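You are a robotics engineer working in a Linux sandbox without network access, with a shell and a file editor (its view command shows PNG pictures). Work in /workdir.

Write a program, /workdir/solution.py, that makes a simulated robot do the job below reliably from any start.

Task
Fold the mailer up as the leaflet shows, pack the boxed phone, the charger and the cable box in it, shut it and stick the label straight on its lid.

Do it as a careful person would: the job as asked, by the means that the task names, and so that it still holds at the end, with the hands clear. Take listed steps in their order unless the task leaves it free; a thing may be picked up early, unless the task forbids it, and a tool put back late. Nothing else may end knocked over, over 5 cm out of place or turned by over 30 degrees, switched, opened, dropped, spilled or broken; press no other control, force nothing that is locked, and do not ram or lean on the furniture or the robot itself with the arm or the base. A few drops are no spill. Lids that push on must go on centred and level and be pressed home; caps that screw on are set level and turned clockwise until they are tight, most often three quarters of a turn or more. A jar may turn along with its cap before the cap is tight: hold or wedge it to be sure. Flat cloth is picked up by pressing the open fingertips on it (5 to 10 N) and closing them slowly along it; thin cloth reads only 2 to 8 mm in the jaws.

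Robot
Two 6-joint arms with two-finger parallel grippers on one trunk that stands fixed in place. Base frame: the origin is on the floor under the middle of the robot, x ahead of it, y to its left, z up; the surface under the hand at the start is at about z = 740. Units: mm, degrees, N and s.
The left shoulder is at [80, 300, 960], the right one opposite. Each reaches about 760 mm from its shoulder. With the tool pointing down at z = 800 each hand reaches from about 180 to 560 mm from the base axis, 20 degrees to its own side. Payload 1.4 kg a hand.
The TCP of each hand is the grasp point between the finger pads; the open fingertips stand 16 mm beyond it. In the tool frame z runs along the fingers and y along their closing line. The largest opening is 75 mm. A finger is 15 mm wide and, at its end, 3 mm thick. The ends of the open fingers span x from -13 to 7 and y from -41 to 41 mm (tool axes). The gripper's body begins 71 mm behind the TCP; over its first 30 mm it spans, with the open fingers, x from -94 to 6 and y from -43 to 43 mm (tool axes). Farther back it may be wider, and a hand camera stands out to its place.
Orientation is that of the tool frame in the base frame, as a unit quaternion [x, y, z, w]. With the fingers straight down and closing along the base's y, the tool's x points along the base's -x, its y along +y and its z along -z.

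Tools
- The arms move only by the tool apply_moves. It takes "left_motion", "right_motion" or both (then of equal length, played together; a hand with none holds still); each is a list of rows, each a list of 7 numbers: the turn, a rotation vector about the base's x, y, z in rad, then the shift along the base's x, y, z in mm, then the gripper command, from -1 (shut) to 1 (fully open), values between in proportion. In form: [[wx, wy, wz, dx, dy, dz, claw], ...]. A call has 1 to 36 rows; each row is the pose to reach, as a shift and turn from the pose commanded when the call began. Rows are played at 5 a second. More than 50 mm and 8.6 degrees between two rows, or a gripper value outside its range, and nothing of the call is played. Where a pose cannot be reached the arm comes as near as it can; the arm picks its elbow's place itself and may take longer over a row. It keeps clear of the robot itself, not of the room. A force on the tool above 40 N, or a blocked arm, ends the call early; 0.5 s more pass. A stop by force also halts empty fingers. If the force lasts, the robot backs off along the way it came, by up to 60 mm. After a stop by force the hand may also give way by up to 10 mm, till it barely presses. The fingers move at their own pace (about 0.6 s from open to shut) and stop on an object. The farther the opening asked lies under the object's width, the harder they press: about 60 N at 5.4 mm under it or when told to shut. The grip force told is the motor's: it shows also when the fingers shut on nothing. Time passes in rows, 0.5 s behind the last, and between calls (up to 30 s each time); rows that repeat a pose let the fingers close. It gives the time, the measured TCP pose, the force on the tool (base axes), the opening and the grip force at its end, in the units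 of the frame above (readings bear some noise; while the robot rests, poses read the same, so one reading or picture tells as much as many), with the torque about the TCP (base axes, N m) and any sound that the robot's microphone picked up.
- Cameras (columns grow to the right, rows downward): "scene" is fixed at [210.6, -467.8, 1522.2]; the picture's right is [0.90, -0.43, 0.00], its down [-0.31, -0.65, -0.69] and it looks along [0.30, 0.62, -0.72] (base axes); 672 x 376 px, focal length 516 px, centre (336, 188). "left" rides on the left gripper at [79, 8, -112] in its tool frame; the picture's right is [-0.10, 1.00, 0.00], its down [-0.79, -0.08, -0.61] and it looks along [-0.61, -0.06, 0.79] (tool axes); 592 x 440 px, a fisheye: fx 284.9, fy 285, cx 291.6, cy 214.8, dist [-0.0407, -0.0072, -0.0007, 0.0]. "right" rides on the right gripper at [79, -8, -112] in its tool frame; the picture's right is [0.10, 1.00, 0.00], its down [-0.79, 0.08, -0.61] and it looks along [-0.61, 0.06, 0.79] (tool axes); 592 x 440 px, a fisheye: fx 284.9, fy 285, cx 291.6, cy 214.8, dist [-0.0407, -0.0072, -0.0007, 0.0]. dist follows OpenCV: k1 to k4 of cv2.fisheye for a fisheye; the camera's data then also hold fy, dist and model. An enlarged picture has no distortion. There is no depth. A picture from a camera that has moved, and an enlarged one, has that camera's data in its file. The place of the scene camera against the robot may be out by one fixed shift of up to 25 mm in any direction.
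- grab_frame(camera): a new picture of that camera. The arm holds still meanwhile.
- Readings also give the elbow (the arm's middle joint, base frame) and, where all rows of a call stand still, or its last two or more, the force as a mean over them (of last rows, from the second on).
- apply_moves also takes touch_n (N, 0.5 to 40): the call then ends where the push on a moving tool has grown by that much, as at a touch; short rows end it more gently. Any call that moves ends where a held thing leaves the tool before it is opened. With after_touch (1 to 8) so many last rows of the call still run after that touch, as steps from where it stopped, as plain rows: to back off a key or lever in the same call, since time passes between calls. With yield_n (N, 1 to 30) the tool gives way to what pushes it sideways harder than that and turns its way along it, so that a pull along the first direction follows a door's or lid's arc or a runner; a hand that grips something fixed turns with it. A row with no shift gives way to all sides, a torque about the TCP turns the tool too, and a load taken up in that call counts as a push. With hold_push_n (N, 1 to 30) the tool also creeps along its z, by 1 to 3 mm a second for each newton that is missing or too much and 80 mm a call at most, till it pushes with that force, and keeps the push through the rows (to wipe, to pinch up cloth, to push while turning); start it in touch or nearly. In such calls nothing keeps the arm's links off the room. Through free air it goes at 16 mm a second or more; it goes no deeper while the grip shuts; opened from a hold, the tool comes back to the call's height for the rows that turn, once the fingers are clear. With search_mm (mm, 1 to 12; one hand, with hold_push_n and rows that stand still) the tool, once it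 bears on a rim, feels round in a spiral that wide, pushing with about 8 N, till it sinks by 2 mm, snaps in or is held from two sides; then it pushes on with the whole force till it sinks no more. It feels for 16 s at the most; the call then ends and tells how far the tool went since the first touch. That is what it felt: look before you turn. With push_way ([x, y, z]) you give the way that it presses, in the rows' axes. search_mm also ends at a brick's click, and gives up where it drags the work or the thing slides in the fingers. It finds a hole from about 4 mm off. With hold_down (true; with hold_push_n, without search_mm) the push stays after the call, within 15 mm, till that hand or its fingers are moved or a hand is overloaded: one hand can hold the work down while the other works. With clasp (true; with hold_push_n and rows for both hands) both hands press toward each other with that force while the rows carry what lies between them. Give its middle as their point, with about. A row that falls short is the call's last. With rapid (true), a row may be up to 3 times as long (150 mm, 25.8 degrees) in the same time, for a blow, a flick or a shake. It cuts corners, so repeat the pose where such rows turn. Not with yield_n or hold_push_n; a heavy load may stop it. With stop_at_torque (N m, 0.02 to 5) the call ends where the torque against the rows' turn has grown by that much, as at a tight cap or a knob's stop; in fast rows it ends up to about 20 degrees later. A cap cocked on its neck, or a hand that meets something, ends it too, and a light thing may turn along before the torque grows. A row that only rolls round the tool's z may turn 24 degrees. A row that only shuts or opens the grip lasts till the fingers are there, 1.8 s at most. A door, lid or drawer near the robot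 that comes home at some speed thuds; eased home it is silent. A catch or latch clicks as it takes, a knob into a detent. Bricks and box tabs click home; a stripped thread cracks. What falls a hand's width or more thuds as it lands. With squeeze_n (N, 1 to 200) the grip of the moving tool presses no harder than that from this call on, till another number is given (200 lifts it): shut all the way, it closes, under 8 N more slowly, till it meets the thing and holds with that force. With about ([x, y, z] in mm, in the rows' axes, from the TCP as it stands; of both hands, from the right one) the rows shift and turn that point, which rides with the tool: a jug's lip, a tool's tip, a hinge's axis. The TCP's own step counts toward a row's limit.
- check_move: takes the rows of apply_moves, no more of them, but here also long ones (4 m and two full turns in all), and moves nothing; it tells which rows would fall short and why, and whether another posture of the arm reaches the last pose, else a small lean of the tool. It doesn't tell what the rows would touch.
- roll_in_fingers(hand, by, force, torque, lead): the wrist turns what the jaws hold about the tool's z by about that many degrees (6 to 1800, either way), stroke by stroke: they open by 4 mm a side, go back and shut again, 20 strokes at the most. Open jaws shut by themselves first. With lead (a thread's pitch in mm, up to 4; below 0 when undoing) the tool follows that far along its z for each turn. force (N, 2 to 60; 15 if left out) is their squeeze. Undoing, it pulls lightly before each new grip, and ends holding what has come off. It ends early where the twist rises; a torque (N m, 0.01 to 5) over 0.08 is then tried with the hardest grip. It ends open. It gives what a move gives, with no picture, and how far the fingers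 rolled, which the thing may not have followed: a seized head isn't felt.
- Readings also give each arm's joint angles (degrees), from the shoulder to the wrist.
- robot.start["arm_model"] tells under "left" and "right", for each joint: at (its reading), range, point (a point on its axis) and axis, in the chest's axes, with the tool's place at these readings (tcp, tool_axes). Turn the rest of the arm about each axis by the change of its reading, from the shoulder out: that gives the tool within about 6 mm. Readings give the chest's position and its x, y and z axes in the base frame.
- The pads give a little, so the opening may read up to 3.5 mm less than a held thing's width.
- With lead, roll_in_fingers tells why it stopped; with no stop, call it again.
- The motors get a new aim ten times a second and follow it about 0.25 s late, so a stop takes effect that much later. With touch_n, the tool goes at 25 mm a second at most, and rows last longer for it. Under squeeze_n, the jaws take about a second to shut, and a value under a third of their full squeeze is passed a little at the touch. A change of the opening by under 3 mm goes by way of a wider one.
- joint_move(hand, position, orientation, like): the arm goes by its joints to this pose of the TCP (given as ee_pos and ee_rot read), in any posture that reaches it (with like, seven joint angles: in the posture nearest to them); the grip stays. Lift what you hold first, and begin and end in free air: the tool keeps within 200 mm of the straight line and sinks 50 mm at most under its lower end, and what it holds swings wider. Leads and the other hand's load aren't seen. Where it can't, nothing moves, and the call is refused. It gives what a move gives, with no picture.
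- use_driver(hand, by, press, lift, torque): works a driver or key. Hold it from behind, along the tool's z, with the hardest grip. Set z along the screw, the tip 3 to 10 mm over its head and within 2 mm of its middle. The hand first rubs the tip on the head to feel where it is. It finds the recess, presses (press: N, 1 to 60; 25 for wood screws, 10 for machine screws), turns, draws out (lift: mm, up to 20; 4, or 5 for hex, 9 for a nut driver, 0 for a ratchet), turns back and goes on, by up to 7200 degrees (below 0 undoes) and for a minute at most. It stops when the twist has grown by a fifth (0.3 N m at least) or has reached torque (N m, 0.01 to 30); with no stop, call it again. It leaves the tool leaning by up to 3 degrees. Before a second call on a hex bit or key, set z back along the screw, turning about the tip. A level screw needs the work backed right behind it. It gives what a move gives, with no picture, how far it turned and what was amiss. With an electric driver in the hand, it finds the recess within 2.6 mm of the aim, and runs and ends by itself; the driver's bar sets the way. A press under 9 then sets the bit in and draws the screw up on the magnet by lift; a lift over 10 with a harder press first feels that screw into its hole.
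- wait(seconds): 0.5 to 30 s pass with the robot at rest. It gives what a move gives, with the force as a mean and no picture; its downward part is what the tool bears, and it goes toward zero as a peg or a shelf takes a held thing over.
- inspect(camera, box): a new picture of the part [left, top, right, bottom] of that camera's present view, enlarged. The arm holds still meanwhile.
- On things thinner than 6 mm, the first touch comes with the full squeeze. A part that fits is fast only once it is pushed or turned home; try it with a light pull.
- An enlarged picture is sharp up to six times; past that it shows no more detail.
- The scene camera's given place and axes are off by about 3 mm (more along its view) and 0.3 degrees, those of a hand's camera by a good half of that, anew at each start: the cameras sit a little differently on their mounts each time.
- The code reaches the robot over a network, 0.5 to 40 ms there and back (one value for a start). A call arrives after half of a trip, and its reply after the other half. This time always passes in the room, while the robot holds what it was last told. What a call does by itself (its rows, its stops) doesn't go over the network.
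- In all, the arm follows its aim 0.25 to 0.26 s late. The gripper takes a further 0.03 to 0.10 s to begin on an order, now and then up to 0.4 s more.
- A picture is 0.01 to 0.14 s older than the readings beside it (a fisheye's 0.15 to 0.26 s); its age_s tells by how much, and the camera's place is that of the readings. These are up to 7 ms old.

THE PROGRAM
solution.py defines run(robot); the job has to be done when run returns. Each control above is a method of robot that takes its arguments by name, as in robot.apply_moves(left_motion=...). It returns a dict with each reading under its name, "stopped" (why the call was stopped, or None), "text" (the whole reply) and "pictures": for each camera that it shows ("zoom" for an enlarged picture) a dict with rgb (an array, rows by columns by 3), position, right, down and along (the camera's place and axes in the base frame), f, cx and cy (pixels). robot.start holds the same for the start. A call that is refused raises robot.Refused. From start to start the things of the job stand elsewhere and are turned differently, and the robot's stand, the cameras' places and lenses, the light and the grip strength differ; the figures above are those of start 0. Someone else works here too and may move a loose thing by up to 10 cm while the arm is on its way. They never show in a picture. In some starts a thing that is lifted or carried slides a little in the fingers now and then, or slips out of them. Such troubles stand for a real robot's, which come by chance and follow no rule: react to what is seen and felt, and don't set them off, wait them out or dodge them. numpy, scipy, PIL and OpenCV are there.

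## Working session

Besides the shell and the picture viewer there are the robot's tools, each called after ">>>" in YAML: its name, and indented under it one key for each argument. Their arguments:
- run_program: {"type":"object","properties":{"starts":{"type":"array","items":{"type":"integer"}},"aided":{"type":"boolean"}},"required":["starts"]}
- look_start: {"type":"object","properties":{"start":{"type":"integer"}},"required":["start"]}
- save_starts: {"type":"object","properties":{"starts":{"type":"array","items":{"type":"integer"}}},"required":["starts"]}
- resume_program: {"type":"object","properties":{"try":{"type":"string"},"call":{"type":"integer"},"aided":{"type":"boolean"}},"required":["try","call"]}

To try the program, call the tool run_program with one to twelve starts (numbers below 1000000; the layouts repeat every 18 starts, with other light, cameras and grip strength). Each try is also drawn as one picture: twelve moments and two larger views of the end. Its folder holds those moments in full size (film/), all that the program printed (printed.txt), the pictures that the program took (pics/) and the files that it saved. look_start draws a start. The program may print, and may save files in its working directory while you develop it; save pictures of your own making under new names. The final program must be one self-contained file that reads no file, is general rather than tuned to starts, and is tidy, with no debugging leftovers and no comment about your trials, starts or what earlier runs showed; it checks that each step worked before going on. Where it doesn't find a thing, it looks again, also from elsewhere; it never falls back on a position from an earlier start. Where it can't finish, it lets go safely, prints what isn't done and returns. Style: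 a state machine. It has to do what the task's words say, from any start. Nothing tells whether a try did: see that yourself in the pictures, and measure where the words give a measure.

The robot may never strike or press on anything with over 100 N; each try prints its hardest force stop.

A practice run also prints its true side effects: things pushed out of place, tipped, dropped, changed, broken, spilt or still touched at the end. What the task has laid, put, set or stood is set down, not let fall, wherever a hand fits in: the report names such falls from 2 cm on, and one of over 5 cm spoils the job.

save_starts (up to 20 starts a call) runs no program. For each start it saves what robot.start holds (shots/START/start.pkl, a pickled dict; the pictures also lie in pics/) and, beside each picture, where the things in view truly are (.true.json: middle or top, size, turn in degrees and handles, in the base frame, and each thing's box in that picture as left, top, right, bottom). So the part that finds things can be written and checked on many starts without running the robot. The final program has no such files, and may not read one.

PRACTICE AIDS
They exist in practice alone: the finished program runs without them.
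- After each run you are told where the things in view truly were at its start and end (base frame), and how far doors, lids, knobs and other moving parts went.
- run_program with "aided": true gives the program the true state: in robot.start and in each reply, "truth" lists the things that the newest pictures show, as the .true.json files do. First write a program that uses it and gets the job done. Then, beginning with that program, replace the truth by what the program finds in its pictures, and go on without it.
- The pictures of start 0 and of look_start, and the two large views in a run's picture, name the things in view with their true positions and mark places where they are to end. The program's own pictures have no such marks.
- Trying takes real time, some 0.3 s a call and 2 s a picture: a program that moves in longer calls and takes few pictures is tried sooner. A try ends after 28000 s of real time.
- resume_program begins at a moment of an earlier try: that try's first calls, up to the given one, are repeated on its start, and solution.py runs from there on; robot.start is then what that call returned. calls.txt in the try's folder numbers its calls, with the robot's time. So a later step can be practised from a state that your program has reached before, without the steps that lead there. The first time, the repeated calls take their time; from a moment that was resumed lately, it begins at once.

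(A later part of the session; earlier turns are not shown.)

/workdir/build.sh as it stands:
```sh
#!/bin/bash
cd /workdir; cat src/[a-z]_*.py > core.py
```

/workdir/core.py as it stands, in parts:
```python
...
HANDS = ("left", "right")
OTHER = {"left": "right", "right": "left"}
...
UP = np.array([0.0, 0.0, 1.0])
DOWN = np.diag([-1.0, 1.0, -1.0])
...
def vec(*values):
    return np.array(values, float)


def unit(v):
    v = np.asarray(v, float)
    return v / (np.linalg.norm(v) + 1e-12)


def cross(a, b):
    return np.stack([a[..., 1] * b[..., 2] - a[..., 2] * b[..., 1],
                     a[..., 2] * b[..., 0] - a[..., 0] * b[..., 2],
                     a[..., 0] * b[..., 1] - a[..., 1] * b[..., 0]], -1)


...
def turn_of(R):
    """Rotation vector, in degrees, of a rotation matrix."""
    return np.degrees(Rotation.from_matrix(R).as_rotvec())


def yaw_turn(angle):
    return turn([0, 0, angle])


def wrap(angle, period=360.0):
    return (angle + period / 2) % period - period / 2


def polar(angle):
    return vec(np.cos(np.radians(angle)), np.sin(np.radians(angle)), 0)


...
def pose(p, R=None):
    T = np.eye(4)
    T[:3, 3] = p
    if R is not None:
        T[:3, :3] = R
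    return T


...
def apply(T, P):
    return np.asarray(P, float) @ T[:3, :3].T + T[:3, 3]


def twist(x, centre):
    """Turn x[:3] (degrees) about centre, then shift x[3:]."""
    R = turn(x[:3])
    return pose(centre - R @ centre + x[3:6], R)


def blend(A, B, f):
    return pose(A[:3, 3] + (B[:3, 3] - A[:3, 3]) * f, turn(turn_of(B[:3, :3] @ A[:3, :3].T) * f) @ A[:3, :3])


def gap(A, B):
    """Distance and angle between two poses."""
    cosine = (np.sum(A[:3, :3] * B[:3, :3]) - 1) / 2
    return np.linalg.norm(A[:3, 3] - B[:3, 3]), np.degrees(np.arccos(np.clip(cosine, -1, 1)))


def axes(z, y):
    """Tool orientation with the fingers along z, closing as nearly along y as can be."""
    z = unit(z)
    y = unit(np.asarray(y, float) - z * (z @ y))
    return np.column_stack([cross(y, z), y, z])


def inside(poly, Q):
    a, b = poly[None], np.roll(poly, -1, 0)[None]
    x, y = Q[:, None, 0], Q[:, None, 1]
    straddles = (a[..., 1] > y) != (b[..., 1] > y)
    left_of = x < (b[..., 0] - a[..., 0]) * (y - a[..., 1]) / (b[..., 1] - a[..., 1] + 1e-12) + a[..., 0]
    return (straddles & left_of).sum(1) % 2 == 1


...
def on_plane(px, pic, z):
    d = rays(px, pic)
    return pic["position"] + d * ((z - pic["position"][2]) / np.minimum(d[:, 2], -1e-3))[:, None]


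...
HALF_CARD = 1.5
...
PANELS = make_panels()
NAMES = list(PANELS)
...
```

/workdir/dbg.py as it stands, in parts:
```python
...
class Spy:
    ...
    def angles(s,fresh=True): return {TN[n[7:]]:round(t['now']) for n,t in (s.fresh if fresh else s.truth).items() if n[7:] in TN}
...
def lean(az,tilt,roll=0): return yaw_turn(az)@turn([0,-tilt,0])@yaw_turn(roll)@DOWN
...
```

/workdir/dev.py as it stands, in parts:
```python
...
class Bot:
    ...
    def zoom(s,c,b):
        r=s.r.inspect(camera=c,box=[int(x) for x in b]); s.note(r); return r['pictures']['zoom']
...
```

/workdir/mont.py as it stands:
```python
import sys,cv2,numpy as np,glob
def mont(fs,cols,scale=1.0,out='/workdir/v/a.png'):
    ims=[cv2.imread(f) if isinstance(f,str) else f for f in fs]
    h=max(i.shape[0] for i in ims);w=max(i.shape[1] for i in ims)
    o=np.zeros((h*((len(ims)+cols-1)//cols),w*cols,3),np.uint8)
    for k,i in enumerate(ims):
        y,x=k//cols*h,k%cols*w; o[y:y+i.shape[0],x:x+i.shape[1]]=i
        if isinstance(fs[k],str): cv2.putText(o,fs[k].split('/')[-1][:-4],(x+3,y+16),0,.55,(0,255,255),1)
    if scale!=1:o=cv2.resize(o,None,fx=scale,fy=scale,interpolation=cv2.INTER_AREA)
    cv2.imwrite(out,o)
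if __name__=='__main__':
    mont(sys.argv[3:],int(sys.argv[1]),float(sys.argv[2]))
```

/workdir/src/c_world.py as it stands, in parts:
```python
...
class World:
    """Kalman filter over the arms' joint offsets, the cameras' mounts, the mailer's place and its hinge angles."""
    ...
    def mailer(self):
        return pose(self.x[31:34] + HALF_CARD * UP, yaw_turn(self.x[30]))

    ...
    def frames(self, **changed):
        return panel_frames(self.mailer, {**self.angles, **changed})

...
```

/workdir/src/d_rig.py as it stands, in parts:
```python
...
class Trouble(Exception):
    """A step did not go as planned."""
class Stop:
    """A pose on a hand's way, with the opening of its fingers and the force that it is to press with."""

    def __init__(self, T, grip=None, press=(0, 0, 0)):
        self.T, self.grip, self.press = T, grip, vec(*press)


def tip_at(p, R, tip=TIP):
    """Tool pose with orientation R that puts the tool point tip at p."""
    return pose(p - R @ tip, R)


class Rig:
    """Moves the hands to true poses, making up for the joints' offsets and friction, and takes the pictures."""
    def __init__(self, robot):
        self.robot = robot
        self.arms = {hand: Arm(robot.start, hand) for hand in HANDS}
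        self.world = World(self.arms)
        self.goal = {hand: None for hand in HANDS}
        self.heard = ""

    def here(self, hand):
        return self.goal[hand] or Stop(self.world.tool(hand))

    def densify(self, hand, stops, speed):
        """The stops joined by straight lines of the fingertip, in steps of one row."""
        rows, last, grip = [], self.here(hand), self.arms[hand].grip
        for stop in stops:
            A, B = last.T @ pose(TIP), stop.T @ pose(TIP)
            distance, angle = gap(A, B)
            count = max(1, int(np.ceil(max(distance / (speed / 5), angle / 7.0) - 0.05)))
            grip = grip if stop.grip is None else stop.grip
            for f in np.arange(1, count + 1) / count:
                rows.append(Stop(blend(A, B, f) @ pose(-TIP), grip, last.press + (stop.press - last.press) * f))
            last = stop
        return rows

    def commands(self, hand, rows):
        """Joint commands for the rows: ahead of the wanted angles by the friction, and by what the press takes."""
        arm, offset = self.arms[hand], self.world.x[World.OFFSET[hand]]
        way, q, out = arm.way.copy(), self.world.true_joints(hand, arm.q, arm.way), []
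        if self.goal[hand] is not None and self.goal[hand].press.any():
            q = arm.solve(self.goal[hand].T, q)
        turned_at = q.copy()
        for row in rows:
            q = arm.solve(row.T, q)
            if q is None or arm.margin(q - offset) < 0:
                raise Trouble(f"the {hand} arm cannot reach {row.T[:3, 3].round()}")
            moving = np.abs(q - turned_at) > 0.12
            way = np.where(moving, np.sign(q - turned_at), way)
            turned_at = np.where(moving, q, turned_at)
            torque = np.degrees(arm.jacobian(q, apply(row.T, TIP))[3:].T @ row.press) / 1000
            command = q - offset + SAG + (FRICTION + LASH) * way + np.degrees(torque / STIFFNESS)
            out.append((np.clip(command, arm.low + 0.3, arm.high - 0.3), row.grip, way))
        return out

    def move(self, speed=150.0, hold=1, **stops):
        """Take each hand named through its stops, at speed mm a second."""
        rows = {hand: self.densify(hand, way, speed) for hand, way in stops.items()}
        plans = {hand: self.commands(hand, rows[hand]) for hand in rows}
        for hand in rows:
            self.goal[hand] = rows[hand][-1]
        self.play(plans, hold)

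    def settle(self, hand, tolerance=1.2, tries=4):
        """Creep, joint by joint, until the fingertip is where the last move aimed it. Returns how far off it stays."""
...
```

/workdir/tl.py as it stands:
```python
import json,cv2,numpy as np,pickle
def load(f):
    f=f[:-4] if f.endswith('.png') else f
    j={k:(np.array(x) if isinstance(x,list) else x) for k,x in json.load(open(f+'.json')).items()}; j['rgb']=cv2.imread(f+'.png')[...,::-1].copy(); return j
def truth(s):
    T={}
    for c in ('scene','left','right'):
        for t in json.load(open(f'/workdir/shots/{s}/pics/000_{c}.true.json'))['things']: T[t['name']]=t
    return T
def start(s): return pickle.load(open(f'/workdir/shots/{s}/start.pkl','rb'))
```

View /workdir/v/a.png

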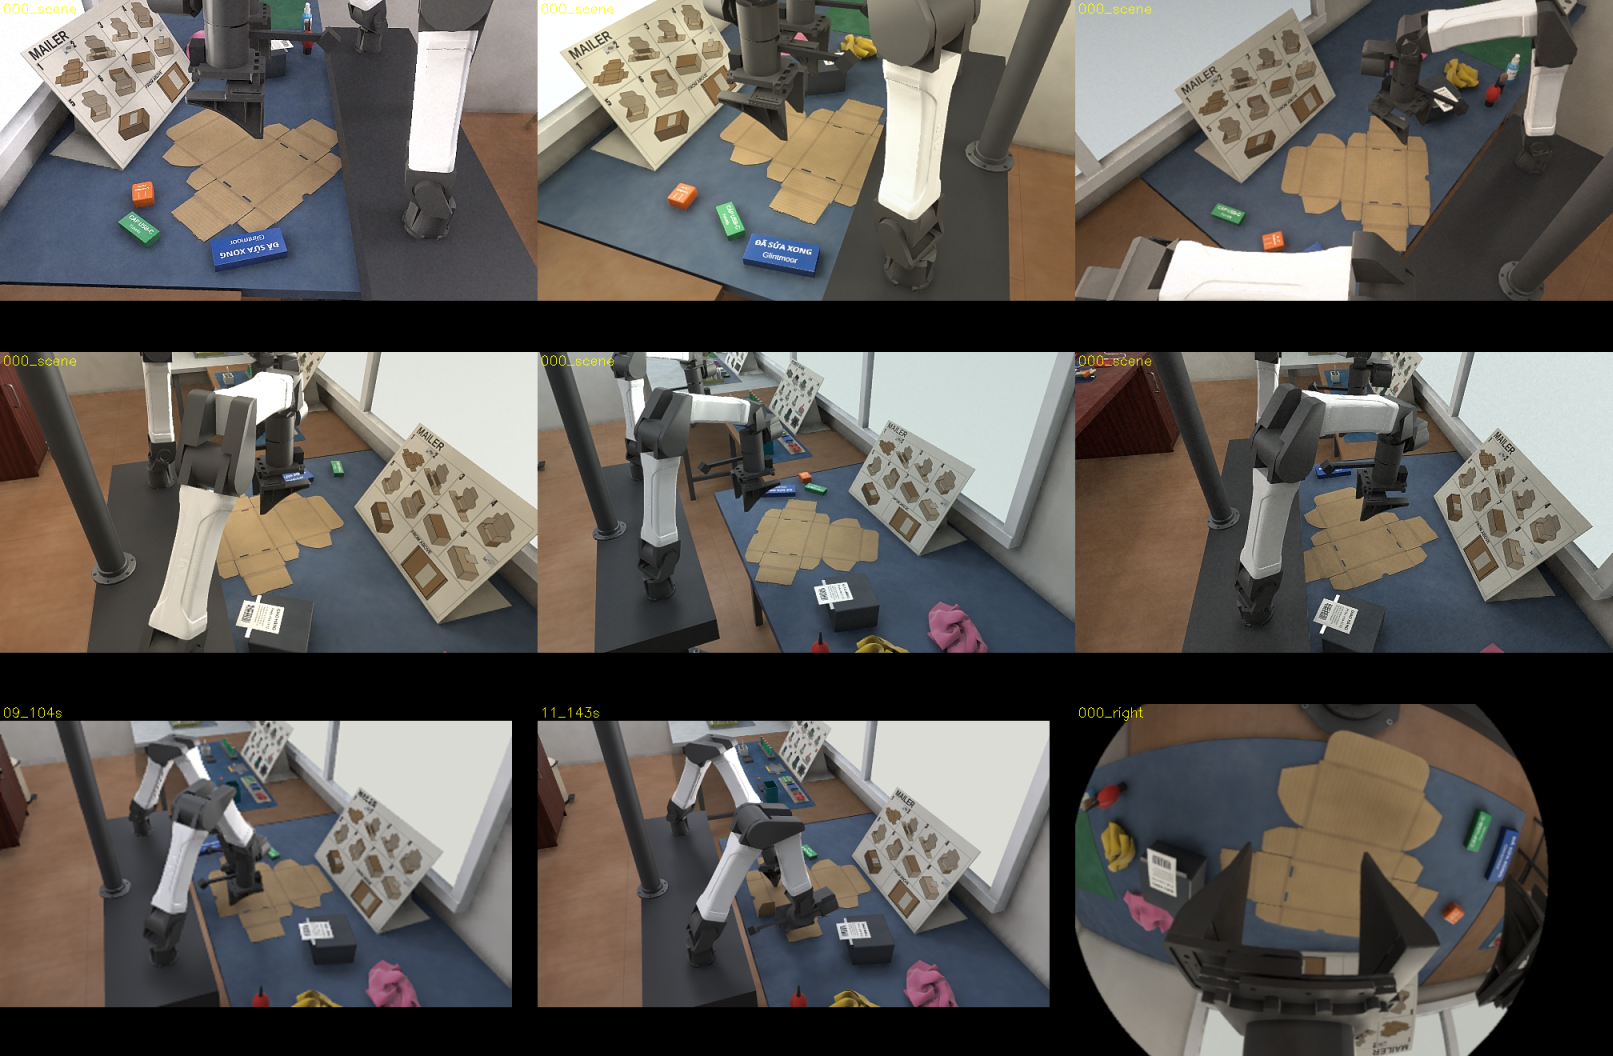

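```bash
cd /workdir; cat > src/b_arm.py <<'EOF'

# ---------------------------------------------------------------- the arms

JOINTS = [0, 1, 3, 4, 5, 6]
FRICTION = vec(0.38, 1.1, 0.97, 0.86, 0.72, 0.72)   # degrees by which a joint trails its command
SAG = vec(0, -0.11, -0.12, -0.07, 0, 0)             # degrees of command that the arm's weight takes
LASH = vec(0.15, 0.07, 0.06, 0.27, 0.25, 0.33)      # degrees by which a link trails its motor
STIFFNESS = vec(80, 80, 80, 10, 10, 10)             # N m per radian
TIP = vec(1, 0, 16)                                 # middle of the shut fingers' end, tool frame


def about(axis, degrees):
    """Rotation matrices about one of the three axes."""
    angle = np.radians(degrees)
    i, j = (axis + 1) % 3, (axis + 2) % 3
    R = np.zeros(np.shape(angle) + (3, 3))
    R[..., axis, axis] = 1
    R[..., i, i] = R[..., j, j] = np.cos(angle)
    R[..., j, i] = np.sin(angle)
    R[..., i, j] = -R[..., j, i]
    return R


class Arm:
    """Kinematics of one arm, for one pose or arrays of them, with its readings and its commanded joint angles."""

    def __init__(self, start, hand):
        model = start["arm_model"][hand]
        self.hand = hand
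        self.low, self.high = np.array(model["range"], float)[JOINTS].T
        D, points, directions = pose(start["chest position"]), [], []
        for j in JOINTS:
            points.append(apply(D, model["point"][j]))
            directions.append(D[:3, :3] @ unit(model["axis"][j]))
            D = twist(np.concatenate([-directions[-1] * model["at"][j], np.zeros(3)]), points[-1]) @ D
        tool = D @ pose(model["tcp"], Rotation.from_matrix(np.array(model["tool_axes"]).T).as_matrix())
        wrist = vec(points[5][0], points[0][1], points[5][2])
        self.foot, self.signs, self.upright = points[0], (np.sign(directions[0][2]), np.sign(directions[4][0])), tool[:3, :3].round()
        self.links = np.diff(points[:4] + [wrist], axis=0) * (1, 0, 1)
        self.wrist = (wrist - tool[:3, 3]) @ self.upright
        self.read(start)
        self.command = self.q.copy()
        self.way = np.zeros(6)
        self.grip = self.opening

    def read(self, reply):
        self.reading = pose(reply[self.hand + "_ee_pos"], Rotation.from_quat(reply[self.hand + "_ee_rot"]).as_matrix())
        self.q = np.array(reply[self.hand + "_joint angles"], float)[JOINTS]
        self.opening = reply[self.hand + "_opening"]
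        self.force = vec(*reply.get(self.hand + "_mean force", reply[self.hand + "_ft_force"]))

    def chain(self, q):
        """The tool's pose, a point on each joint's axis, and the turn of the link behind each joint."""
        turns = [about(2, self.signs[0] * q[..., 0])]
        for j, (axis, sign) in enumerate(((1, 1), (1, 1), (1, 1), (0, self.signs[1]), (1, 1))):
            turns.append(turns[-1] @ about(axis, sign * q[..., j + 1]))
        points = [np.broadcast_to(self.foot, q.shape[:-1] + (3,))]
        for R, link in zip(turns, self.links):
            points.append(points[-1] + R @ link)
        T = np.zeros(q.shape[:-1] + (4, 4))
        T[..., :3, :3] = turns[-1] @ self.upright
        T[..., :3, 3] = points[-1] - T[..., :3, :3] @ self.wrist
        T[..., 3, 3] = 1
        return T, np.stack(points + points[-1:], -2), np.stack(turns, -3)

    def forward(self, q):
        return self.chain(q)[0]

    def jacobian(self, q, at):
        """Turn (degrees) and shift of the point at (mm) for a degree of each joint."""
        _, points, turns = self.chain(q)
        directions = turns[np.arange(6), :, [2, 1, 1, 1, 0, 1]] * vec(self.signs[0], 1, 1, 1, self.signs[1], 1)[:, None]
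        return np.vstack([directions.T, np.radians(cross(directions, at - points)).T])

    def solve(self, T):
        """Joint angles, elbow up, for the poses T. Beyond its reach the arm is stretched."""
        w = T[..., :3, 3] + T[..., :3, :3] @ self.wrist - self.foot
        swing = np.degrees(np.arctan2(w[..., 1], w[..., 0]))
        N = about(2, -swing) @ T[..., :3, :3] @ self.upright.T
        s = self.signs[1]
        pitch = np.arctan2(s * N[..., 0, 1], s * N[..., 2, 1])
        roll = np.degrees(np.arctan2(s * N[..., 1, 0], -s * N[..., 1, 2]))
        bend = np.degrees(np.arccos(np.clip(N[..., 1, 1], -1, 1)))
        (ahead, _, above), upper, fore, hand = self.links[0], *np.linalg.norm(self.links[1:], axis=1)
        r, h = np.hypot(w[..., 0], w[..., 1]) - ahead - hand * np.sin(pitch), w[..., 2] - above - hand * np.cos(pitch)
        elbow = np.arccos(np.clip((r * r + h * h - upper ** 2 - fore ** 2) / (2 * upper * fore), -1, 1))
        shoulder = np.degrees(np.arctan2(r, h) - np.arctan2(fore * np.sin(elbow), upper + fore * np.cos(elbow)))
        elbow = np.degrees(elbow - np.arctan2(self.links[2, 0], self.links[2, 2]))
        return np.stack([self.signs[0] * swing, shoulder, elbow, wrap(np.degrees(pitch) - shoulder - elbow), bend, roll], -1)

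    def margin(self, q):
        """Degrees left to the nearest joint limit; a stretched elbow and a locked wrist count as limits."""
        low, high = np.maximum(self.low, (-180, -180, 24, -180, 15, -180)), np.minimum(self.high, (180, 180, 180, 180, 165, 180))
        return np.minimum(q - low, high - q).min(-1)
EOF
python - <<'EOF'
s=open('src/d_rig.py').read()
s=s.replace("q = arm.solve(self.goal[hand].T, q)","q = arm.solve(self.goal[hand].T)").replace("q = arm.solve(row.T, q)","q = arm.solve(row.T)").replace("if q is None or arm.margin","if arm.margin")
open('src/d_rig.py','w').write(s)
EOF
./build.sh; python - <<'EOF'
from core import *
import tl
np.set_printoptions(precision=2,suppress=True,linewidth=170)
rng=np.random.default_rng(0)
for s in (0,7):
  st=tl.start(s)
  for h in HANDS:
    a=Arm(st,h); print(gap(a.forward(a.q),a.reading), a.solve(a.reading)-a.q, a.wrist, a.links.ravel())
q=rng.uniform([-60,0,30,-80,20,-110],[60,80,120,80,160,110],(1000,6)); print(np.abs(a.solve(a.forward(q))-q).max(0))
q=q[0]; T=a.forward(q); J=a.jacobian(q,T[:3,3]); 
print(np.abs(J[3:].T-np.array([(a.forward(q+.01*e)-T)[:3,3]/.01 for e in np.eye(6)])).max())
# slab edge
for s,pts in ((3,[(417,40),(445,330)]),(13,[(186,150),(226,358)]),(14,[(282,150),(291,370)])):
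    p=tl.start(s)['pictures']['scene']; print(s,p['position'],[on_plane(pts,p,z)[:,:2].round().tolist() for z in (860,893)])
EOF
cat > solution.py <<'EOF'
import sys; sys.path.insert(0,'/workdir')
from dbg import *
def run(robot):
    rig=Rig(robot)
    def chk(h,Ts):
        a=rig.arms[h]; S=a.forward(a.command)
        rows=[[float(x) for x in (*np.radians(turn_of(T[:3,:3]@S[:3,:3].T)),*(T[:3,3]-S[:3,3]),-1)] for T in Ts]
        print([round(float(a.margin(a.solve(T)))) for T in Ts]); print(robot.check_move(**{h+'_motion':rows})['text'][:600])
    rig.move(left=[Stop(pose(vec(350,250,900),DOWN),0)],right=[Stop(pose(vec(350,-250,900),DOWN),0)])
    chk('right',[pose(vec(x,-50,760),DOWN) for x in range(300,100,-10)])
    chk('right',[pose(vec(x,-50,760),yaw_turn(90)@DOWN) for x in range(300,100,-10)])
    chk('right',[pose(vec(x,-50,760),lean(20,35,90)) for x in range(380,180,-10)])
    rig.move(left=[Stop(pose(vec(380,50,830),DOWN),0)])
    chk('right',[pose(vec(380,y,830),DOWN) for y in range(-150,50,10)])
    robot.inspect(camera='scene',box=[0,100,400,376])
EOF
```

```text
(np.float64(0.3927017845210339), np.float64(0.04513604646765638)) [-0.06 -0.08  0.12 -0.07 -0.04 -0.07] [ -44.05    0.08 -166.27] [ 20.    -0.    40.9   -0.    -0.   264.02 -59.97   0.   245.03  -0.01  -0.    74.03]
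(np.float64(0.5279205498446257), np.float64(0.11834973649419192)) [ 0.02 -0.06 -0.02 -0.04 -0.02  0.03] [ -44.07   -0.06 -166.19] [ 19.97   0.    40.9    0.05   0.   264.01 -60.01  -0.   245.     0.04  -0.    74.03]
(np.float64(0.4329773557045523), np.float64(0.13458252435600704)) [ 0.04 -0.05 -0.05  0.04  0.12 -0.01] [ -43.95    0.02 -166.29] [ 20.01  -0.    40.9    0.03   0.   263.96 -60.01  -0.   245.     0.03   0.    73.99]
(np.float64(0.3982269234169125), np.float64(0.13751864186700907)) [-0.07  0.07 -0.06  0.12 -0.05 -0.04] [ -43.98    0.01 -166.39] [ 20.02   0.    40.9   -0.    -0.   263.95 -60.    -0.   245.    -0.03   0.    73.94]
[0.   0.02 0.04 0.02 0.   0.  ]
0.0009778332203578266
3 [ 298.9  724.7 1354.9] [[[159.0, -365.0], [190.0, 385.0]], [[169.0, -292.0], [197.0, 408.0]]]
13 [  100.9 -1089.7  1536.6] [[[211.0, 253.0], [155.0, -503.0]], [[205.0, 188.0], [152.0, -531.0]]]
14 [ 186.  -678.5 1464.3] [[[175.0, 167.0], [159.0, -402.0]], [[175.0, 121.0], [161.0, -417.0]]]
```

>>> run_program:
  starts: [13]
  aided: true

```text
start 13: the program ran to its end; ended at 5 s after 7 calls; force stops 0; side effects: none; picture: runs/015_start13/film.png
truly, at the start (base frame, mm): mailer middle [465.0, -72.0, 741.0], turned -123.0 degrees; boxed phone middle [519.0, 200.0, 750.0], turned 71.0 degrees; mailer inside top [468.0, -74.0, 743.0], turned -123.0 degrees; charger middle [650.0, 252.0, 753.0], turned 180.0 degrees; cable box middle [656.0, 158.0, 749.0], turned 38.0 degrees; label middle [449.0, -421.0, 815.0], turned -102.0 degrees; mailer right front ear middle [328.0, -124.0, 741.0], turned to -0.0 degrees (shut 90.0, open 0.0); mailer right outer wall middle [396.0, -177.0, 741.0], turned to -0.0 degrees (shut 90.0, open 0.0); mailer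 right wall top middle [378.0, -205.0, 741.0], turned to 0.0 degrees (shut 90.0, open 0.0); mailer right inner wall middle [360.0, -232.0, 741.0], turned to 0.0 degrees (shut 90.0, open 0.0); mailer front wall middle [392.0, -24.0, 741.0], turned to 0.0 degrees (shut 90.0, open 0.0); mailer right back ear middle [472.0, -218.0, 741.0], turned to 0.0 degrees (shut 90.0, open 0.0); mailer back wall middle [538.0, -119.0, 741.0], turned to -0.0 degrees (shut 90.0, open 0.0); mailer left front ear middle [458.0, 74.0, 741.0], turned to -0.0 degrees (shut 90.0, open 0.0); mailer right lid wing middle [552.0, -256.0, 741.0], turned to 0.0 degrees (shut 90.0, open 0.0); mailer left outer wall middle [534.0, 34.0, 741.0], turned to -0.0 degrees (shut 90.0, open 0.0)
truly, at the end (base frame, mm): mailer middle [465.0, -72.0, 741.0], turned -123.0 degrees; boxed phone middle [519.0, 200.0, 750.0], turned 71.0 degrees; mailer inside top [468.0, -74.0, 743.0], turned -123.0 degrees; charger middle [650.0, 252.0, 753.0], turned 180.0 degrees; cable box middle [656.0, 158.0, 749.0], turned 38.0 degrees; label middle [449.0, -421.0, 815.0], turned -102.0 degrees; mailer front wall middle [392.0, -24.0, 741.0], turned to 0.0 degrees (shut 90.0, open 0.0); mailer left front ear middle [458.0, 74.0, 741.0], turned to -0.0 degrees (shut 90.0, open 0.0); mailer right inner wall middle [360.0, -232.0, 741.0], turned to 0.0 degrees (shut 90.0, open 0.0); mailer right wall top middle [378.0, -205.0, 741.0], turned to 0.0 degrees (shut 90.0, open 0.0); mailer right outer wall middle [396.0, -177.0, 741.0], turned to -0.0 degrees (shut 90.0, open 0.0); mailer left outer wall middle [534.0, 34.0, 741.0], turned to -0.0 degrees (shut 90.0, open 0.0); mailer left wall top middle [552.0, 61.0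, 741.0], turned to 0.0 degrees (shut 90.0, open 0.0); mailer right back ear middle [472.0, -218.0, 741.0], turned to 0.0 degrees (shut 90.0, open 0.0); mailer right front ear middle [328.0, -124.0, 741.0], turned to -0.0 degrees (shut 90.0, open 0.0); mailer left inner wall middle [569.0, 88.0, 741.0], turned to 0.0 degrees (shut 90.0, open 0.0)
truly, parts that move: mailer right front ear turns from 90 (shut) to 0 (open) degrees: -0 at the start, -0 to -0 on the way, -0 at the end; mailer right outer wall turns from 90 (shut) to 0 (open) degrees: -0 at the start, -0 to -0 on the way, -0 at the end; mailer right wall top turns from 90 (shut) to 0 (open) degrees: 0 at the start, 0 to 0 on the way, 0 at the end; mailer right inner wall turns from 90 (shut) to 0 (open) degrees: 0 at the start, 0 to 0 on the way, 0 at the end; mailer front wall turns from 90 (shut) to 0 (open) degrees: 0 at the start, 0 to 0 on the way, 0 at the end; mailer right back ear turns from 90 (shut) to 0 (open) degrees: 0 at the start, 0 to 0 on the way, 0 at the end; mailer back wall turns from 90 (shut) to 0 (open) degrees: -0 at the start, -0 to -0 on the way, -0 at the end; mailer left front ear turns from 90 (shut) to 0 (open) degrees: -0 at the start, -0 to -0 on the way, -0 at the end
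[52, 53, 54, 55, 56, 57, 57, 55, 54, 52, 50, 49, 47, 46, 45, 43, 42, 41, 40, 39]
right hand would fall short: row 15, 16, 17, 18, 19, 20 (row 15: the arm would meet the robot's body; short by 11.0 mm and 0.0 degrees; no clear posture reaches the last pose from here)
[52, 53, 54, 55, 56, 56, 57, 58, 57, 56, 55, 53, 52, 51, 50, 50, 49, 48, 48, 47]
right hand would fall short: row 11, 12, 13, 14, 15, 16, 17, 18, 19, 20 (row 11: the arm would meet the robot's body; short by 7.0 mm and 0.0 degrees; no clear posture reaches the last pose from here)
[46, 45, 43, 42, 41, 39, 38, 37, 36, 35, 34, 34, 33, 32, 32, 32, 31, 31, 31, 31]
right hand would fall short: row 12, 13, 14, 15, 16, 17, 18, 19, 20 (row 12: the arm would meet the robot's body; short by 7.0 mm and 0.0 degrees; no clear posture reaches the last pose from here)
[37, 37, 36, 36, 35, 35, 34, 33, 32, 31, 30, 29, 28, 27, 26, 24, 23, 21, 19, 17]
right hand would fall short: row 7, 8, 9, 10, 11, 12, 13, 14, 15, 16, 17, 18, 19, 20 (row 7: the arm would meet the other arm; short by 11.0 mm and 0.0 degrees; no clear posture reaches the last pose from here)
```

```bash
cd /workdir
python mont.py 2 1 runs/015_start13/pics/*zoom.png runs/015_start13/film/11*.png; python - <<'EOF'
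import sys; sys.path.insert(0,'/workdir')
from core import *
import tl,glob
p=tl.load(glob.glob('/workdir/runs/015_start13/pics/*zoom.png')[0]); print(p['rgb'].shape,p['position'])
EOF
```

```text
(376, 672, 3) [  100.9 -1089.7  1536.6]
```

View /workdir/v/a.png

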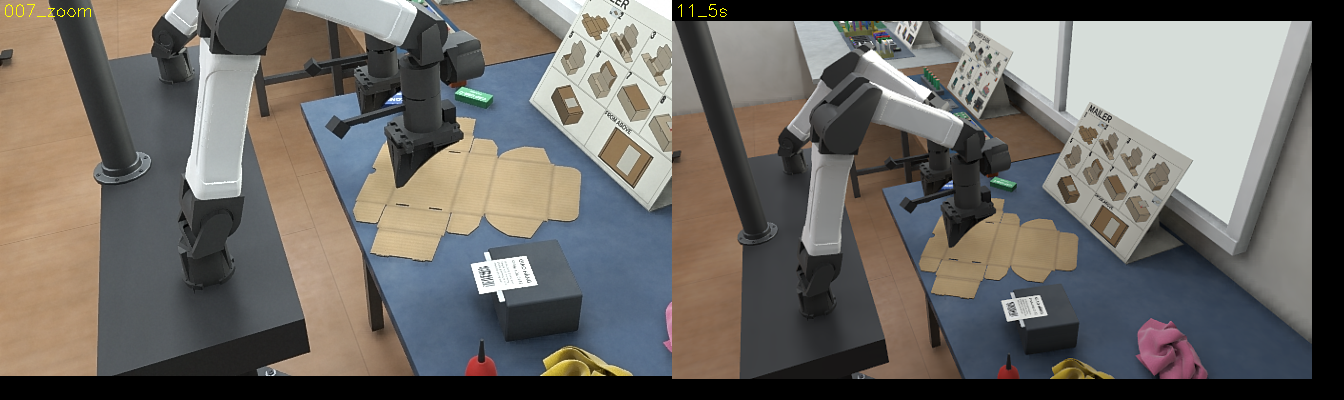

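```bash
cd /workdir; cat > src/c_room.py <<'EOF'

# ---------------------------------------------------------------- keeping clear

DEPTHS = vec(0, 25, 56, 73, 87)                     # along a finger, from its end
HEELS = vec(-5, -28, -57, -94, -94)                 # tool x of its sloping edge there
THICKNESS = vec(1.8, 5.5, 18, 26, 26)
CROSSBAR = pose((0, 0, 861)), vec(156, 460, 35)


def box_distance(P, centre, half):
    d = np.abs(P - centre) - half
    return np.sqrt((np.maximum(d, 0) ** 2).sum(-1)) + np.minimum(d.max(-1), 0)


def gripper_distance(P, opening):
    """Distance of points, given in the tool frame, from the gripper; below 0 within it."""
    x, y, z = P[..., 0], np.abs(P[..., 1]), P[..., 2]
    depth, across = 16 - z, y - opening / 2
    sideways = np.maximum(x - 7, 0.72 * (np.interp(depth, DEPTHS, HEELS) - x))
    outward = np.maximum(-across, 0.95 * (across - np.interp(depth, DEPTHS, THICKNESS)))
    lengthwise = np.maximum(-depth, depth - 87)
    parts = [(sideways, outward, lengthwise), (np.abs(x + 43.5) - 50.5, y - 46, np.abs(z + 84) - 18),
             (np.hypot(x + 44, y) - 31, np.abs(z + 150) - 50, -99), (np.abs(x - 45) - 50, y - 20, np.abs(z + 112) - 16)]
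    best = np.inf
    for a, b, c in parts:
        outside = np.sqrt(np.maximum(a, 0) ** 2 + np.maximum(b, 0) ** 2 + np.maximum(c, 0) ** 2)
        best = np.minimum(best, outside + np.minimum(np.maximum(np.maximum(a, b), c), 0))
    return best


def gripper_points():
    """Points on the gripper, fingertips first, and how far each moves along y for a millimetre of opening."""
    rows = []
    for depth in (0, 20, 38, 56, 73, 87):
        heel, thick = np.interp(depth, DEPTHS, HEELS), np.interp(depth, DEPTHS, THICKNESS)
        rows += [(x, s * thick, 16 - depth, s / 2) for s in (1, -1) for x in np.linspace(heel, 7, 2 + depth // 30)]
    rows += [(x, y, z, 0) for x in (-94, -44, 7) for y in (-46, 0, 46) for z in (-66, -101)]
    rows += [(x, y, z, 0) for x in (35, 65, 95) for y in (-20, 20) for z in (-96, -128)]
    rows = np.array(rows, float)
    return rows[:, :3], np.outer(rows[:, 3], (0, 1, 0))


GRIPPER_AT, GRIPPER_OPENS = gripper_points()
TIPS = 4
# Balls round the arm: the joint that each rides behind, its place from that joint with the arm upright, its radius.
BALLS = [(1, 0, 0, 90, 45), (1, 0, 0, 180, 42), (2, 0, 0, 0, 52), (2, -60, 0, 55, 44), (2, -60, 0, 120, 36),
         (2, -60, 0, 180, 36), (3, 0, 0, 0, 44), (3, -35, 0, 35, 38), (3, 0, 0, 74, 42), (3, -45, 0, 74, 36),
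         (3, -75, 0, 74, 36)]
BALL_JOINT, BALL_AT, BALL_SIZE = np.array(BALLS)[:, 0], np.array(BALLS, float)[:, 1:4], vec(*np.array(BALLS)[:, 4], 36)


def card_points(step=8.0):
    """Points all over each panel, in the middle of the card."""
    points = {}
    for name, panel in PANELS.items():
        poly = panel["poly"]
        grid = np.mgrid[poly[:, 0].min():poly[:, 0].max():step, poly[:, 1].min():poly[:, 1].max():step].reshape(2, -1).T
        rim = [np.linspace(a, b, int(np.linalg.norm(b - a) / 6) + 1, endpoint=False) for a, b in zip(poly, np.roll(poly, -1, 0))]
        P = np.concatenate([grid[inside(poly, grid)], *rim])
        points[name] = np.column_stack([P, np.zeros(len(P))])
    return points


CARD_POINTS = card_points()


def card_cloud(frames, skip=()):
    return np.concatenate([apply(frames[name], CARD_POINTS[name]) for name in NAMES if name not in skip] or [np.zeros((1, 3))])


class Posture:
    """An arm and its gripper at a series of true joint angles."""

    def __init__(self, arm, q, opening):
        self.q = np.atleast_2d(q)
        self.opening = np.broadcast_to(np.asarray(opening, float), len(self.q))[:, None]
        self.T, joints, turns = arm.chain(self.q)
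        self.points = self.outward(GRIPPER_AT + GRIPPER_OPENS * self.opening[..., None])
        balls = joints[:, BALL_JOINT] + np.einsum("nkij,kj->nki", turns[:, BALL_JOINT], BALL_AT)
        self.balls = np.concatenate([balls, self.outward(vec(-44, 0, -130)[None, None])], 1)

    def outward(self, P):
        return P @ self.T[:, :3, :3].transpose(0, 2, 1) + self.T[:, None, :3, 3]

    def distance(self, P, pick=slice(None)):
        """From the gripper, at each pose, to each of the points."""
        return gripper_distance((P - self.T[pick, None, :3, 3]) @ self.T[pick, :3, :3], self.opening[pick])

    def from_box(self, T, half):
        def distance(P):
            return box_distance((P - T[:3, 3]) @ T[:3, :3], 0, half)
        return np.minimum(distance(self.points).min(1), (distance(self.balls) - BALL_SIZE).min(1))

    def from_table(self, z, tips=False):
        return np.minimum(self.points[:, 0 if tips else TIPS:, 2].min(1), (self.balls[..., 2] - BALL_SIZE).min(1)) - z

    def from_cloud(self, P, pick=slice(None)):
        balls = np.linalg.norm(self.balls[pick, 6:, None] - P[::7], axis=-1).min(2) - BALL_SIZE[6:]
        return np.minimum(self.distance(P, pick).min(1), balls.min(1)) - HALF_CARD

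    def from_arm(self, other):
        gaps = (np.linalg.norm(self.balls[:, :, None] - other.balls[:, None], axis=-1) - BALL_SIZE - BALL_SIZE[:, None]).min((1, 2))
        for a, b in ((self, other), (other, self)):
            gaps = np.minimum(gaps, np.minimum(a.distance(b.points).min(1), (a.distance(b.balls) - BALL_SIZE).min(1)))
        return gaps


def shortfall(value, least, good):
    """Cost of a margin: nothing from good on, growing below that, prohibitive under least."""
    value = np.min(value)
    return 4 * (max(good - value, 0) / (good - least)) ** 2 + (PROHIBITIVE + least - value if value < least else 0)


PROHIBITIVE = 100.0


def search(cost, bounds, rng, count=200, keep=10):
    """Random search within bounds, narrowed twice round the best finds. Returns the best (cost, result) pairs."""
    low, high = np.array(bounds, float).T
    found = []
    for spread in (None, 0.15, 0.06):
        if spread is None:
            tried = rng.uniform(low, high, (count, len(low)))
        else:
            seeds = np.array([x for _, _, x in found[:keep]])
            tried = seeds[rng.integers(len(seeds), size=count // 2)] + rng.normal(size=(count // 2, len(low))) * spread * (high - low)
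        found += [(*cost(x), x) for x in np.clip(tried, low, high)]
        found.sort(key=lambda item: item[0])
    return [item[:2] for item in found[:keep]]


def find_path(start, goal, free, low, high, rng):
    """Joint angles to pass through from start to goal, by two growing trees. free(a, b) tests a straight piece."""
    if free(start, goal):
        return [goal]
    trees = [[(start, None)], [(goal, None)]]
    for attempt in range(600):
        grown, other = trees[attempt % 2], trees[1 - attempt % 2]
        aim = np.clip(start + (goal - start) * rng.uniform() + rng.normal(size=6) * vec(20, 20, 20, 25, 25, 35), low, high)
        near = min(grown, key=lambda node: np.linalg.norm(node[0] - aim))
        aim = near[0] + (aim - near[0]) * min(1, rng.uniform(10, 40) / np.linalg.norm(aim - near[0]))
        if not free(near[0], aim):
            continue
        grown.append((aim, near))
        link = min(other, key=lambda node: np.linalg.norm(node[0] - aim))
        if free(aim, link[0]):
            halves = []
            for node in (grown[-1], link):
                halves.append([])
                while node:
                    halves[-1].append(node[0])
                    node = node[1]
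            first, second = halves[::-1] if attempt % 2 else halves
            path, k = first[::-1] + second, 0
            while k < len(path) - 2:
                if free(path[k], path[k + 2]):
                    del path[k + 1]
                else:
                    k += 1
            return path[1:]
    return None
EOF
git init -q . 2>/dev/null; mv src/c_world.py src/d_world.py; mv src/d_rig.py src/e_rig.py
python - <<'EOF'
s=open('src/e_rig.py').read()
s=s.replace('''    """A pose on a hand's way, with the opening of its fingers and the force that it is to press with."""

    def __init__(self, T, grip=None, press=(0, 0, 0)):
        self.T, self.grip, self.press = T, grip, vec(*press)
''','''    """A pose on a hand's way, with the opening of its fingers and the force that it is to press with.
    shape gives the hinge angles that will have changed by then, touch the panels and things that it may touch."""

    def __init__(self, T, grip=0.0, press=(0, 0, 0), shape=None, touch=()):
        self.T, self.grip, self.press, self.shape, self.touch = T, grip, vec(*press), shape or {}, touch
''')
s=s.replace('''        self.heard = ""

    def here(self, hand):
        return self.goal[hand] or Stop(self.world.tool(hand))
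''','''        self.heard = ""
        self.boxes = {"crossbar": CROSSBAR}                 # what stands about: its pose and half size
        self.rng = np.random.default_rng(0)

    def here(self, hand):
        return self.goal[hand] or Stop(self.world.tool(hand), self.arms[hand].grip)

    def posture(self, hand, stops=None):
        stops = stops or [Stop(self.world.tool(hand), self.arms[hand].opening)]
        return Posture(self.arms[hand], self.arms[hand].solve(np.array([s.T for s in stops])), [s.grip for s in stops])

    def rate(self, hand, stops, clouds):
        """Cost of a way for a hand, by its margins to the joints' limits and to all but the other arm; its posture.
        clouds keeps the mailer's shapes from one call to the next."""
        posture = self.posture(hand, stops)
        cost = shortfall(self.arms[hand].margin(posture.q - self.world.x[World.OFFSET[hand]]), 3, 15)
        cost += PROHIBITIVE * (np.abs(np.diff(posture.q, axis=0)) > 100).any()
        if cost >= PROHIBITIVE:
            return cost + 3 * PROHIBITIVE, posture
        cost += shortfall(posture.from_table(self.world.table), 4, 10)
        for name, box in self.boxes.items():
            clear = [name not in stop.touch for stop in stops]
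            if any(clear):
                cost += shortfall(posture.from_box(*box)[clear], 6, 25)
        if cost >= PROHIBITIVE:
            return cost + PROHIBITIVE, posture
        gaps = []
        for k, stop in enumerate(stops):
            key = tuple(sorted(stop.shape.items())), tuple(stop.touch)
            if key not in clouds:
                clouds[key] = card_cloud(self.world.frames(**stop.shape), stop.touch)
            gaps.append(posture.from_cloud(clouds[key], slice(k, k + 1)))
        return cost + shortfall(gaps, -3, 10), posture

    def travel(self, hand, stop, speed=260.0):
        """Take a hand through free air to a stop, round whatever is in the way."""
        arm, other = self.arms[hand], self.posture(OTHER[hand])
        cloud, offset = card_cloud(self.world.frames()), self.world.x[World.OFFSET[hand]]
        start, goal, opening = arm.solve(self.here(hand).T), arm.solve(stop.T), max(stop.grip, arm.grip)
        if np.abs(goal - start).max() < 0.2 and stop.grip == arm.grip:
            return

        def room(q):
            posture = Posture(arm, q, opening)
            gaps = [posture.from_box(*box) for box in self.boxes.values()]
            return np.array([*gaps, posture.from_table(self.world.table, True), posture.from_arm(other), posture.from_cloud(cloud)]), posture
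        at_ends, ends = room(np.array([start, goal]))

        def between(a, b, step):
            P = Posture(arm, np.array([a, (a + b) / 2, b]), opening).points
            length = np.linalg.norm(np.diff(P, axis=0), axis=-1).sum(0).max()
            return np.linspace(a, b, int(max(length / step, np.abs(b - a).max() / 7)) + 2)[1:]

        def free(a, b):
            q = between(a, b, 14)
            for part in (q[1::4], np.delete(q, np.s_[1::4], 0)):
                if len(part):
                    gaps, posture = room(part)
                    away = np.linalg.norm(posture.T[:, None, :3, 3] - ends.T[:, :3, 3], axis=-1)
                    if (gaps < np.minimum((at_ends[:, None] - 2 + 0.15 * away).min(-1), 22)).any():
                        return False
            return True
        low, high = np.maximum(arm.low, (-90, -60, 30, -90, 20, -120)) + offset + 4, np.minimum(arm.high, 160) + offset - 4
        path = find_path(start, goal, free, low, high, self.rng)
        if path is None:
            raise Trouble(f"there is no free way for the {hand} hand")
        q = np.concatenate([between(a, b, speed / 5) for a, b in zip([start] + path, path)])
        self.follow({hand: [Stop(T, stop.grip) for T in arm.forward(q)]})
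''')
s=s.replace('''        rows, last, grip = [], self.here(hand), self.arms[hand].grip
''','''        rows, last = [], self.here(hand)
''').replace('''            count = max(1, int(np.ceil(max(distance / (speed / 5), angle / 7.0) - 0.05)))
            grip = grip if stop.grip is None else stop.grip
''','''            count = max(1, int(np.ceil(max(distance / (speed / 5), angle / 7.0, abs(stop.grip - last.grip) / 20) - 0.05)))
''').replace('''rows.append(Stop(blend(A, B, f) @ pose(-TIP), grip, last.press''','''rows.append(Stop(blend(A, B, f) @ pose(-TIP), last.grip + (stop.grip - last.grip) * f,
                                 last.press''')
s=s.replace('''        rows = {hand: self.densify(hand, way, speed) for hand, way in stops.items()}
        plans''','''        self.follow({hand: self.densify(hand, way, speed) for hand, way in stops.items()}, hold)

    def go(self, hand, stops, speed=100.0):
        self.move(speed, **{hand: stops})

    def follow(self, rows, hold=1):
        plans''')
s=s.replace("if arm.margin(q - offset) < 0:","if arm.margin(q - offset) < -2:")
open('src/e_rig.py','w').write(s)
EOF
cat > src/g_fold.py <<'EOF'

# ---------------------------------------------------------------- folding

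def leaning(first, a, second, b):
    """Direction from fingertips to wrist, a and b degrees off the upright toward two level directions."""
    return unit(UP + first * np.tan(np.radians(a)) + second * np.tan(np.radians(b)))


def slanted(azimuth, tilt):
    return polar(azimuth) * np.sin(np.radians(tilt)) + UP * np.cos(np.radians(tilt))


def on_toe(p, R):
    """Tool pose that puts the lower corner of the shut fingers' end at p."""
    toe = vec(1 - 5.5 * np.clip(R[2, 0] / 0.15, -1, 1), 0, 16)
    return tip_at(p + UP * 1.7 * abs(R[2, 1]), R, toe)


def backed_off(stop, by, grip=None):
    """The stop moved by a vector, or by so many millimetres back along the fingers."""
    shift = by if np.ndim(by) else -by * stop.T[:3, 2]
    return Stop(pose(stop.T[:3, 3] + shift, stop.T[:3, :3]), stop.grip if grip is None else grip, shape=stop.shape, touch=stop.touch)


class Way:
    """A rated way for one hand. build() gives its stops for the mailer's newest known place."""

    def __init__(self, hand, build, posture, cost):
        self.hand, self.build, self.posture, self.cost = hand, build, posture, cost


class Folder:
    """The handgrips that fold the mailer: one hand holds it down, the other works a panel."""

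    HOLD_FORCE = 13.0

    def __init__(self, rig):
        self.rig, self.world = rig, rig.world
        self.holding = None

    def ways(self, build, bounds, hands=HANDS, count=120, keep=8):
        """The best ways, for either hand and either roll, that build(flip, *x) -> (cost, stops) gives within bounds."""
        found, clouds = [], {}
        for hand, flip in itertools.product(hands, (1, -1)):
            def cost(x, hand=hand, flip=flip):
                own, stops = build(flip, *x)
                rated, posture = self.rig.rate(hand, stops, clouds)
                return own + rated, Way(hand, lambda: build(flip, *x)[1], posture, own + rated)
            found += [way for cost, way in search(cost, bounds, self.rig.rng, count, keep) if cost < PROHIBITIVE]
        return sorted(found, key=lambda way: way.cost)

    def hold_ways(self, shapes, u_range, v_range, hands=HANDS):
        """Ways to press shut fingers on the base, clear of the mailer in all these shapes."""
        def build(flip, u, v, a, b, roll):
            M = self.world.mailer
            R = axes(-leaning(M[:3, 0], a, M[:3, 1], b), flip * polar(roll))
            T = on_toe(apply(M, (u, v, HALF_CARD)), R)
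            down = [Stop(T, press=-self.HOLD_FORCE * UP, shape=shape, touch=("base",)) for shape in shapes]
            return (a * a + b * b) / 900, [backed_off(Stop(T, touch=("base",)), 14 * UP)] + down
        return self.ways(build, [u_range, v_range, (-40, 40), (-40, 40), (-90, 90)], hands, 100, 25)

    def pair(self, works, holds):
        """The best working way and holding way that keep clear of each other."""
        best = PROHIBITIVE, None, None
        for work in works:
            for hold in holds:
                if hold.hand != work.hand and work.cost + hold.cost < best[0]:
                    held = Posture(self.rig.arms[hold.hand], hold.posture.q[-1], hold.posture.opening[-1])
                    cost = work.cost + hold.cost + shortfall(work.posture.from_arm(held), 6, 30)
                    if cost < best[0]:
                        best = cost, work, hold
        return best

    def lift_ways(self, name, edge, outward, root, angle):
        """Ways to raise a flat panel by pushing on its cut edge, which runs from edge[0] to edge[1], and lifting.
        The panel turns by angle about the hinge root."""
        def build(flip, f, a, b):
            M = self.world.mailer
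            at, out = vec(*edge[0], 0) * (1 - f) + vec(*edge[1], 0) * f, M[:3, :3] @ vec(*outward, 0)
            R = axes(-leaning(out, a, cross(UP, out), b), flip * out)
            touch = tuple(NAMES[k] for k in PANELS[root]["carries"])
            foot = apply(M, at - HALF_CARD * UP) + 2 * out
            stops = [Stop(on_toe(foot + 4 * out + 18 * UP, R), touch=touch), Stop(on_toe(foot + 3 * out + 5 * UP, R), touch=touch)]
            for part in (0, 0.5, 1):
                shape = {root: angle * part}
                p = apply(self.world.frames(**shape)[name], at) + 2 * out - HALF_CARD * UP
                stops.append(Stop(on_toe(p, R), shape=shape, touch=touch))
            return ((a - 5) / 12) ** 2 + (b / 25) ** 2, stops + [backed_off(stops[-1], 20 * out)]
        return self.ways(build, [(0, 1), (-12, 20), (-40, 40)], count=50)

    def lift(self, way, outward, push=5.0):
        rig, hand = self.rig, way.hand
        _, near, foot, half, top, away = way.build()
        out = self.world.mailer[:3, :3] @ vec(*outward, 0)
        rig.go(hand, [near], 60)
        rig.settle(hand, 1.5, 3)
        rig.go(hand, [backed_off(foot, out - 2 * UP), backed_off(foot, -5 * out - 2 * UP)], 30)
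        rig.go(hand, [Stop(backed_off(foot, -UP).T, press=-push * out)], 30)
        rig.go(hand, [Stop(stop.T, press=-push * out) for stop in (half, top)] + [top], 35)
        rig.go(hand, [away], 60)

    def touching(self, F, name, p, R):
        """Tool pose with the fingertip behind the point p of a panel, backed off until the gripper just touches it."""
        T = tip_at(apply(F, p - HALF_CARD * UP), R)
        P = (apply(F, CARD_POINTS[name]) - T[:3, 3]) @ R
        shifts = np.arange(1.5, 60, 1.5)
        P = P[np.linalg.norm(P - TIP, axis=1) < 100]
        clear = gripper_distance(P + shifts[:, None, None] * (F[:3, 2] @ R), 0).min(1) > HALF_CARD
        shift = shifts[len(clear) - int(np.argmin(clear[::-1])) if not clear.all() and clear[-1] else 0 if clear[-1] else -1]
        return pose(T[:3, 3] - shift * F[:3, 2], R), shift

    def push_ways(self, name, spots, last, hands=HANDS):
        """Ways to fold a panel to the angle last with the side of the shut fingers, at a point between two spots."""
        first = self.world.angles[name]
        angles = np.linspace(first, last, int((last - first) / 25) + 2)

        def build(flip, f, azimuth, tilt, azimuth2, tilt2, roll, roll2):
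            yaw = self.world.x[30]
            p = vec(*spots[0], 0) * (1 - f) + vec(*spots[1], 0) * f
            stops, cost = [], (abs(wrap(azimuth2 - azimuth)) * min(tilt, tilt2) / 60 + abs(tilt2 - tilt) + abs(roll2) / 2) / 100
            for angle, part in zip(angles, np.linspace(0, 1, len(angles))):
                F = self.world.frames(**{name: angle})[name]
                back = slanted(yaw + azimuth, tilt) * (1 - part) + slanted(yaw + azimuth2, tilt2) * part
                R = axes(-back, flip * polar(yaw + roll + roll2 * part))
                T, shift = self.touching(F, name, p, R)
                stops.append(Stop(T, shape={name: angle}, touch=(name,)))
                cost += (shift / 15) ** 2 * (0.2 + part) + shortfall(apply(T, TIP)[2] - self.world.table, 4, 8)
            out = self.world.frames()[name][:3, :3] @ PANELS[name]["out"]
            ready = backed_off(stops[0], 30 * out)
            ready.touch = ()
            return cost, [ready] + stops
        return self.ways(build, [(0, 1), (-180, 180), (0, 65), (-180, 180), (0, 65), (-90, 90), (-100, 100)], hands)
EOF
./build.sh; python -c "import core"
```

```text
(no output)
```

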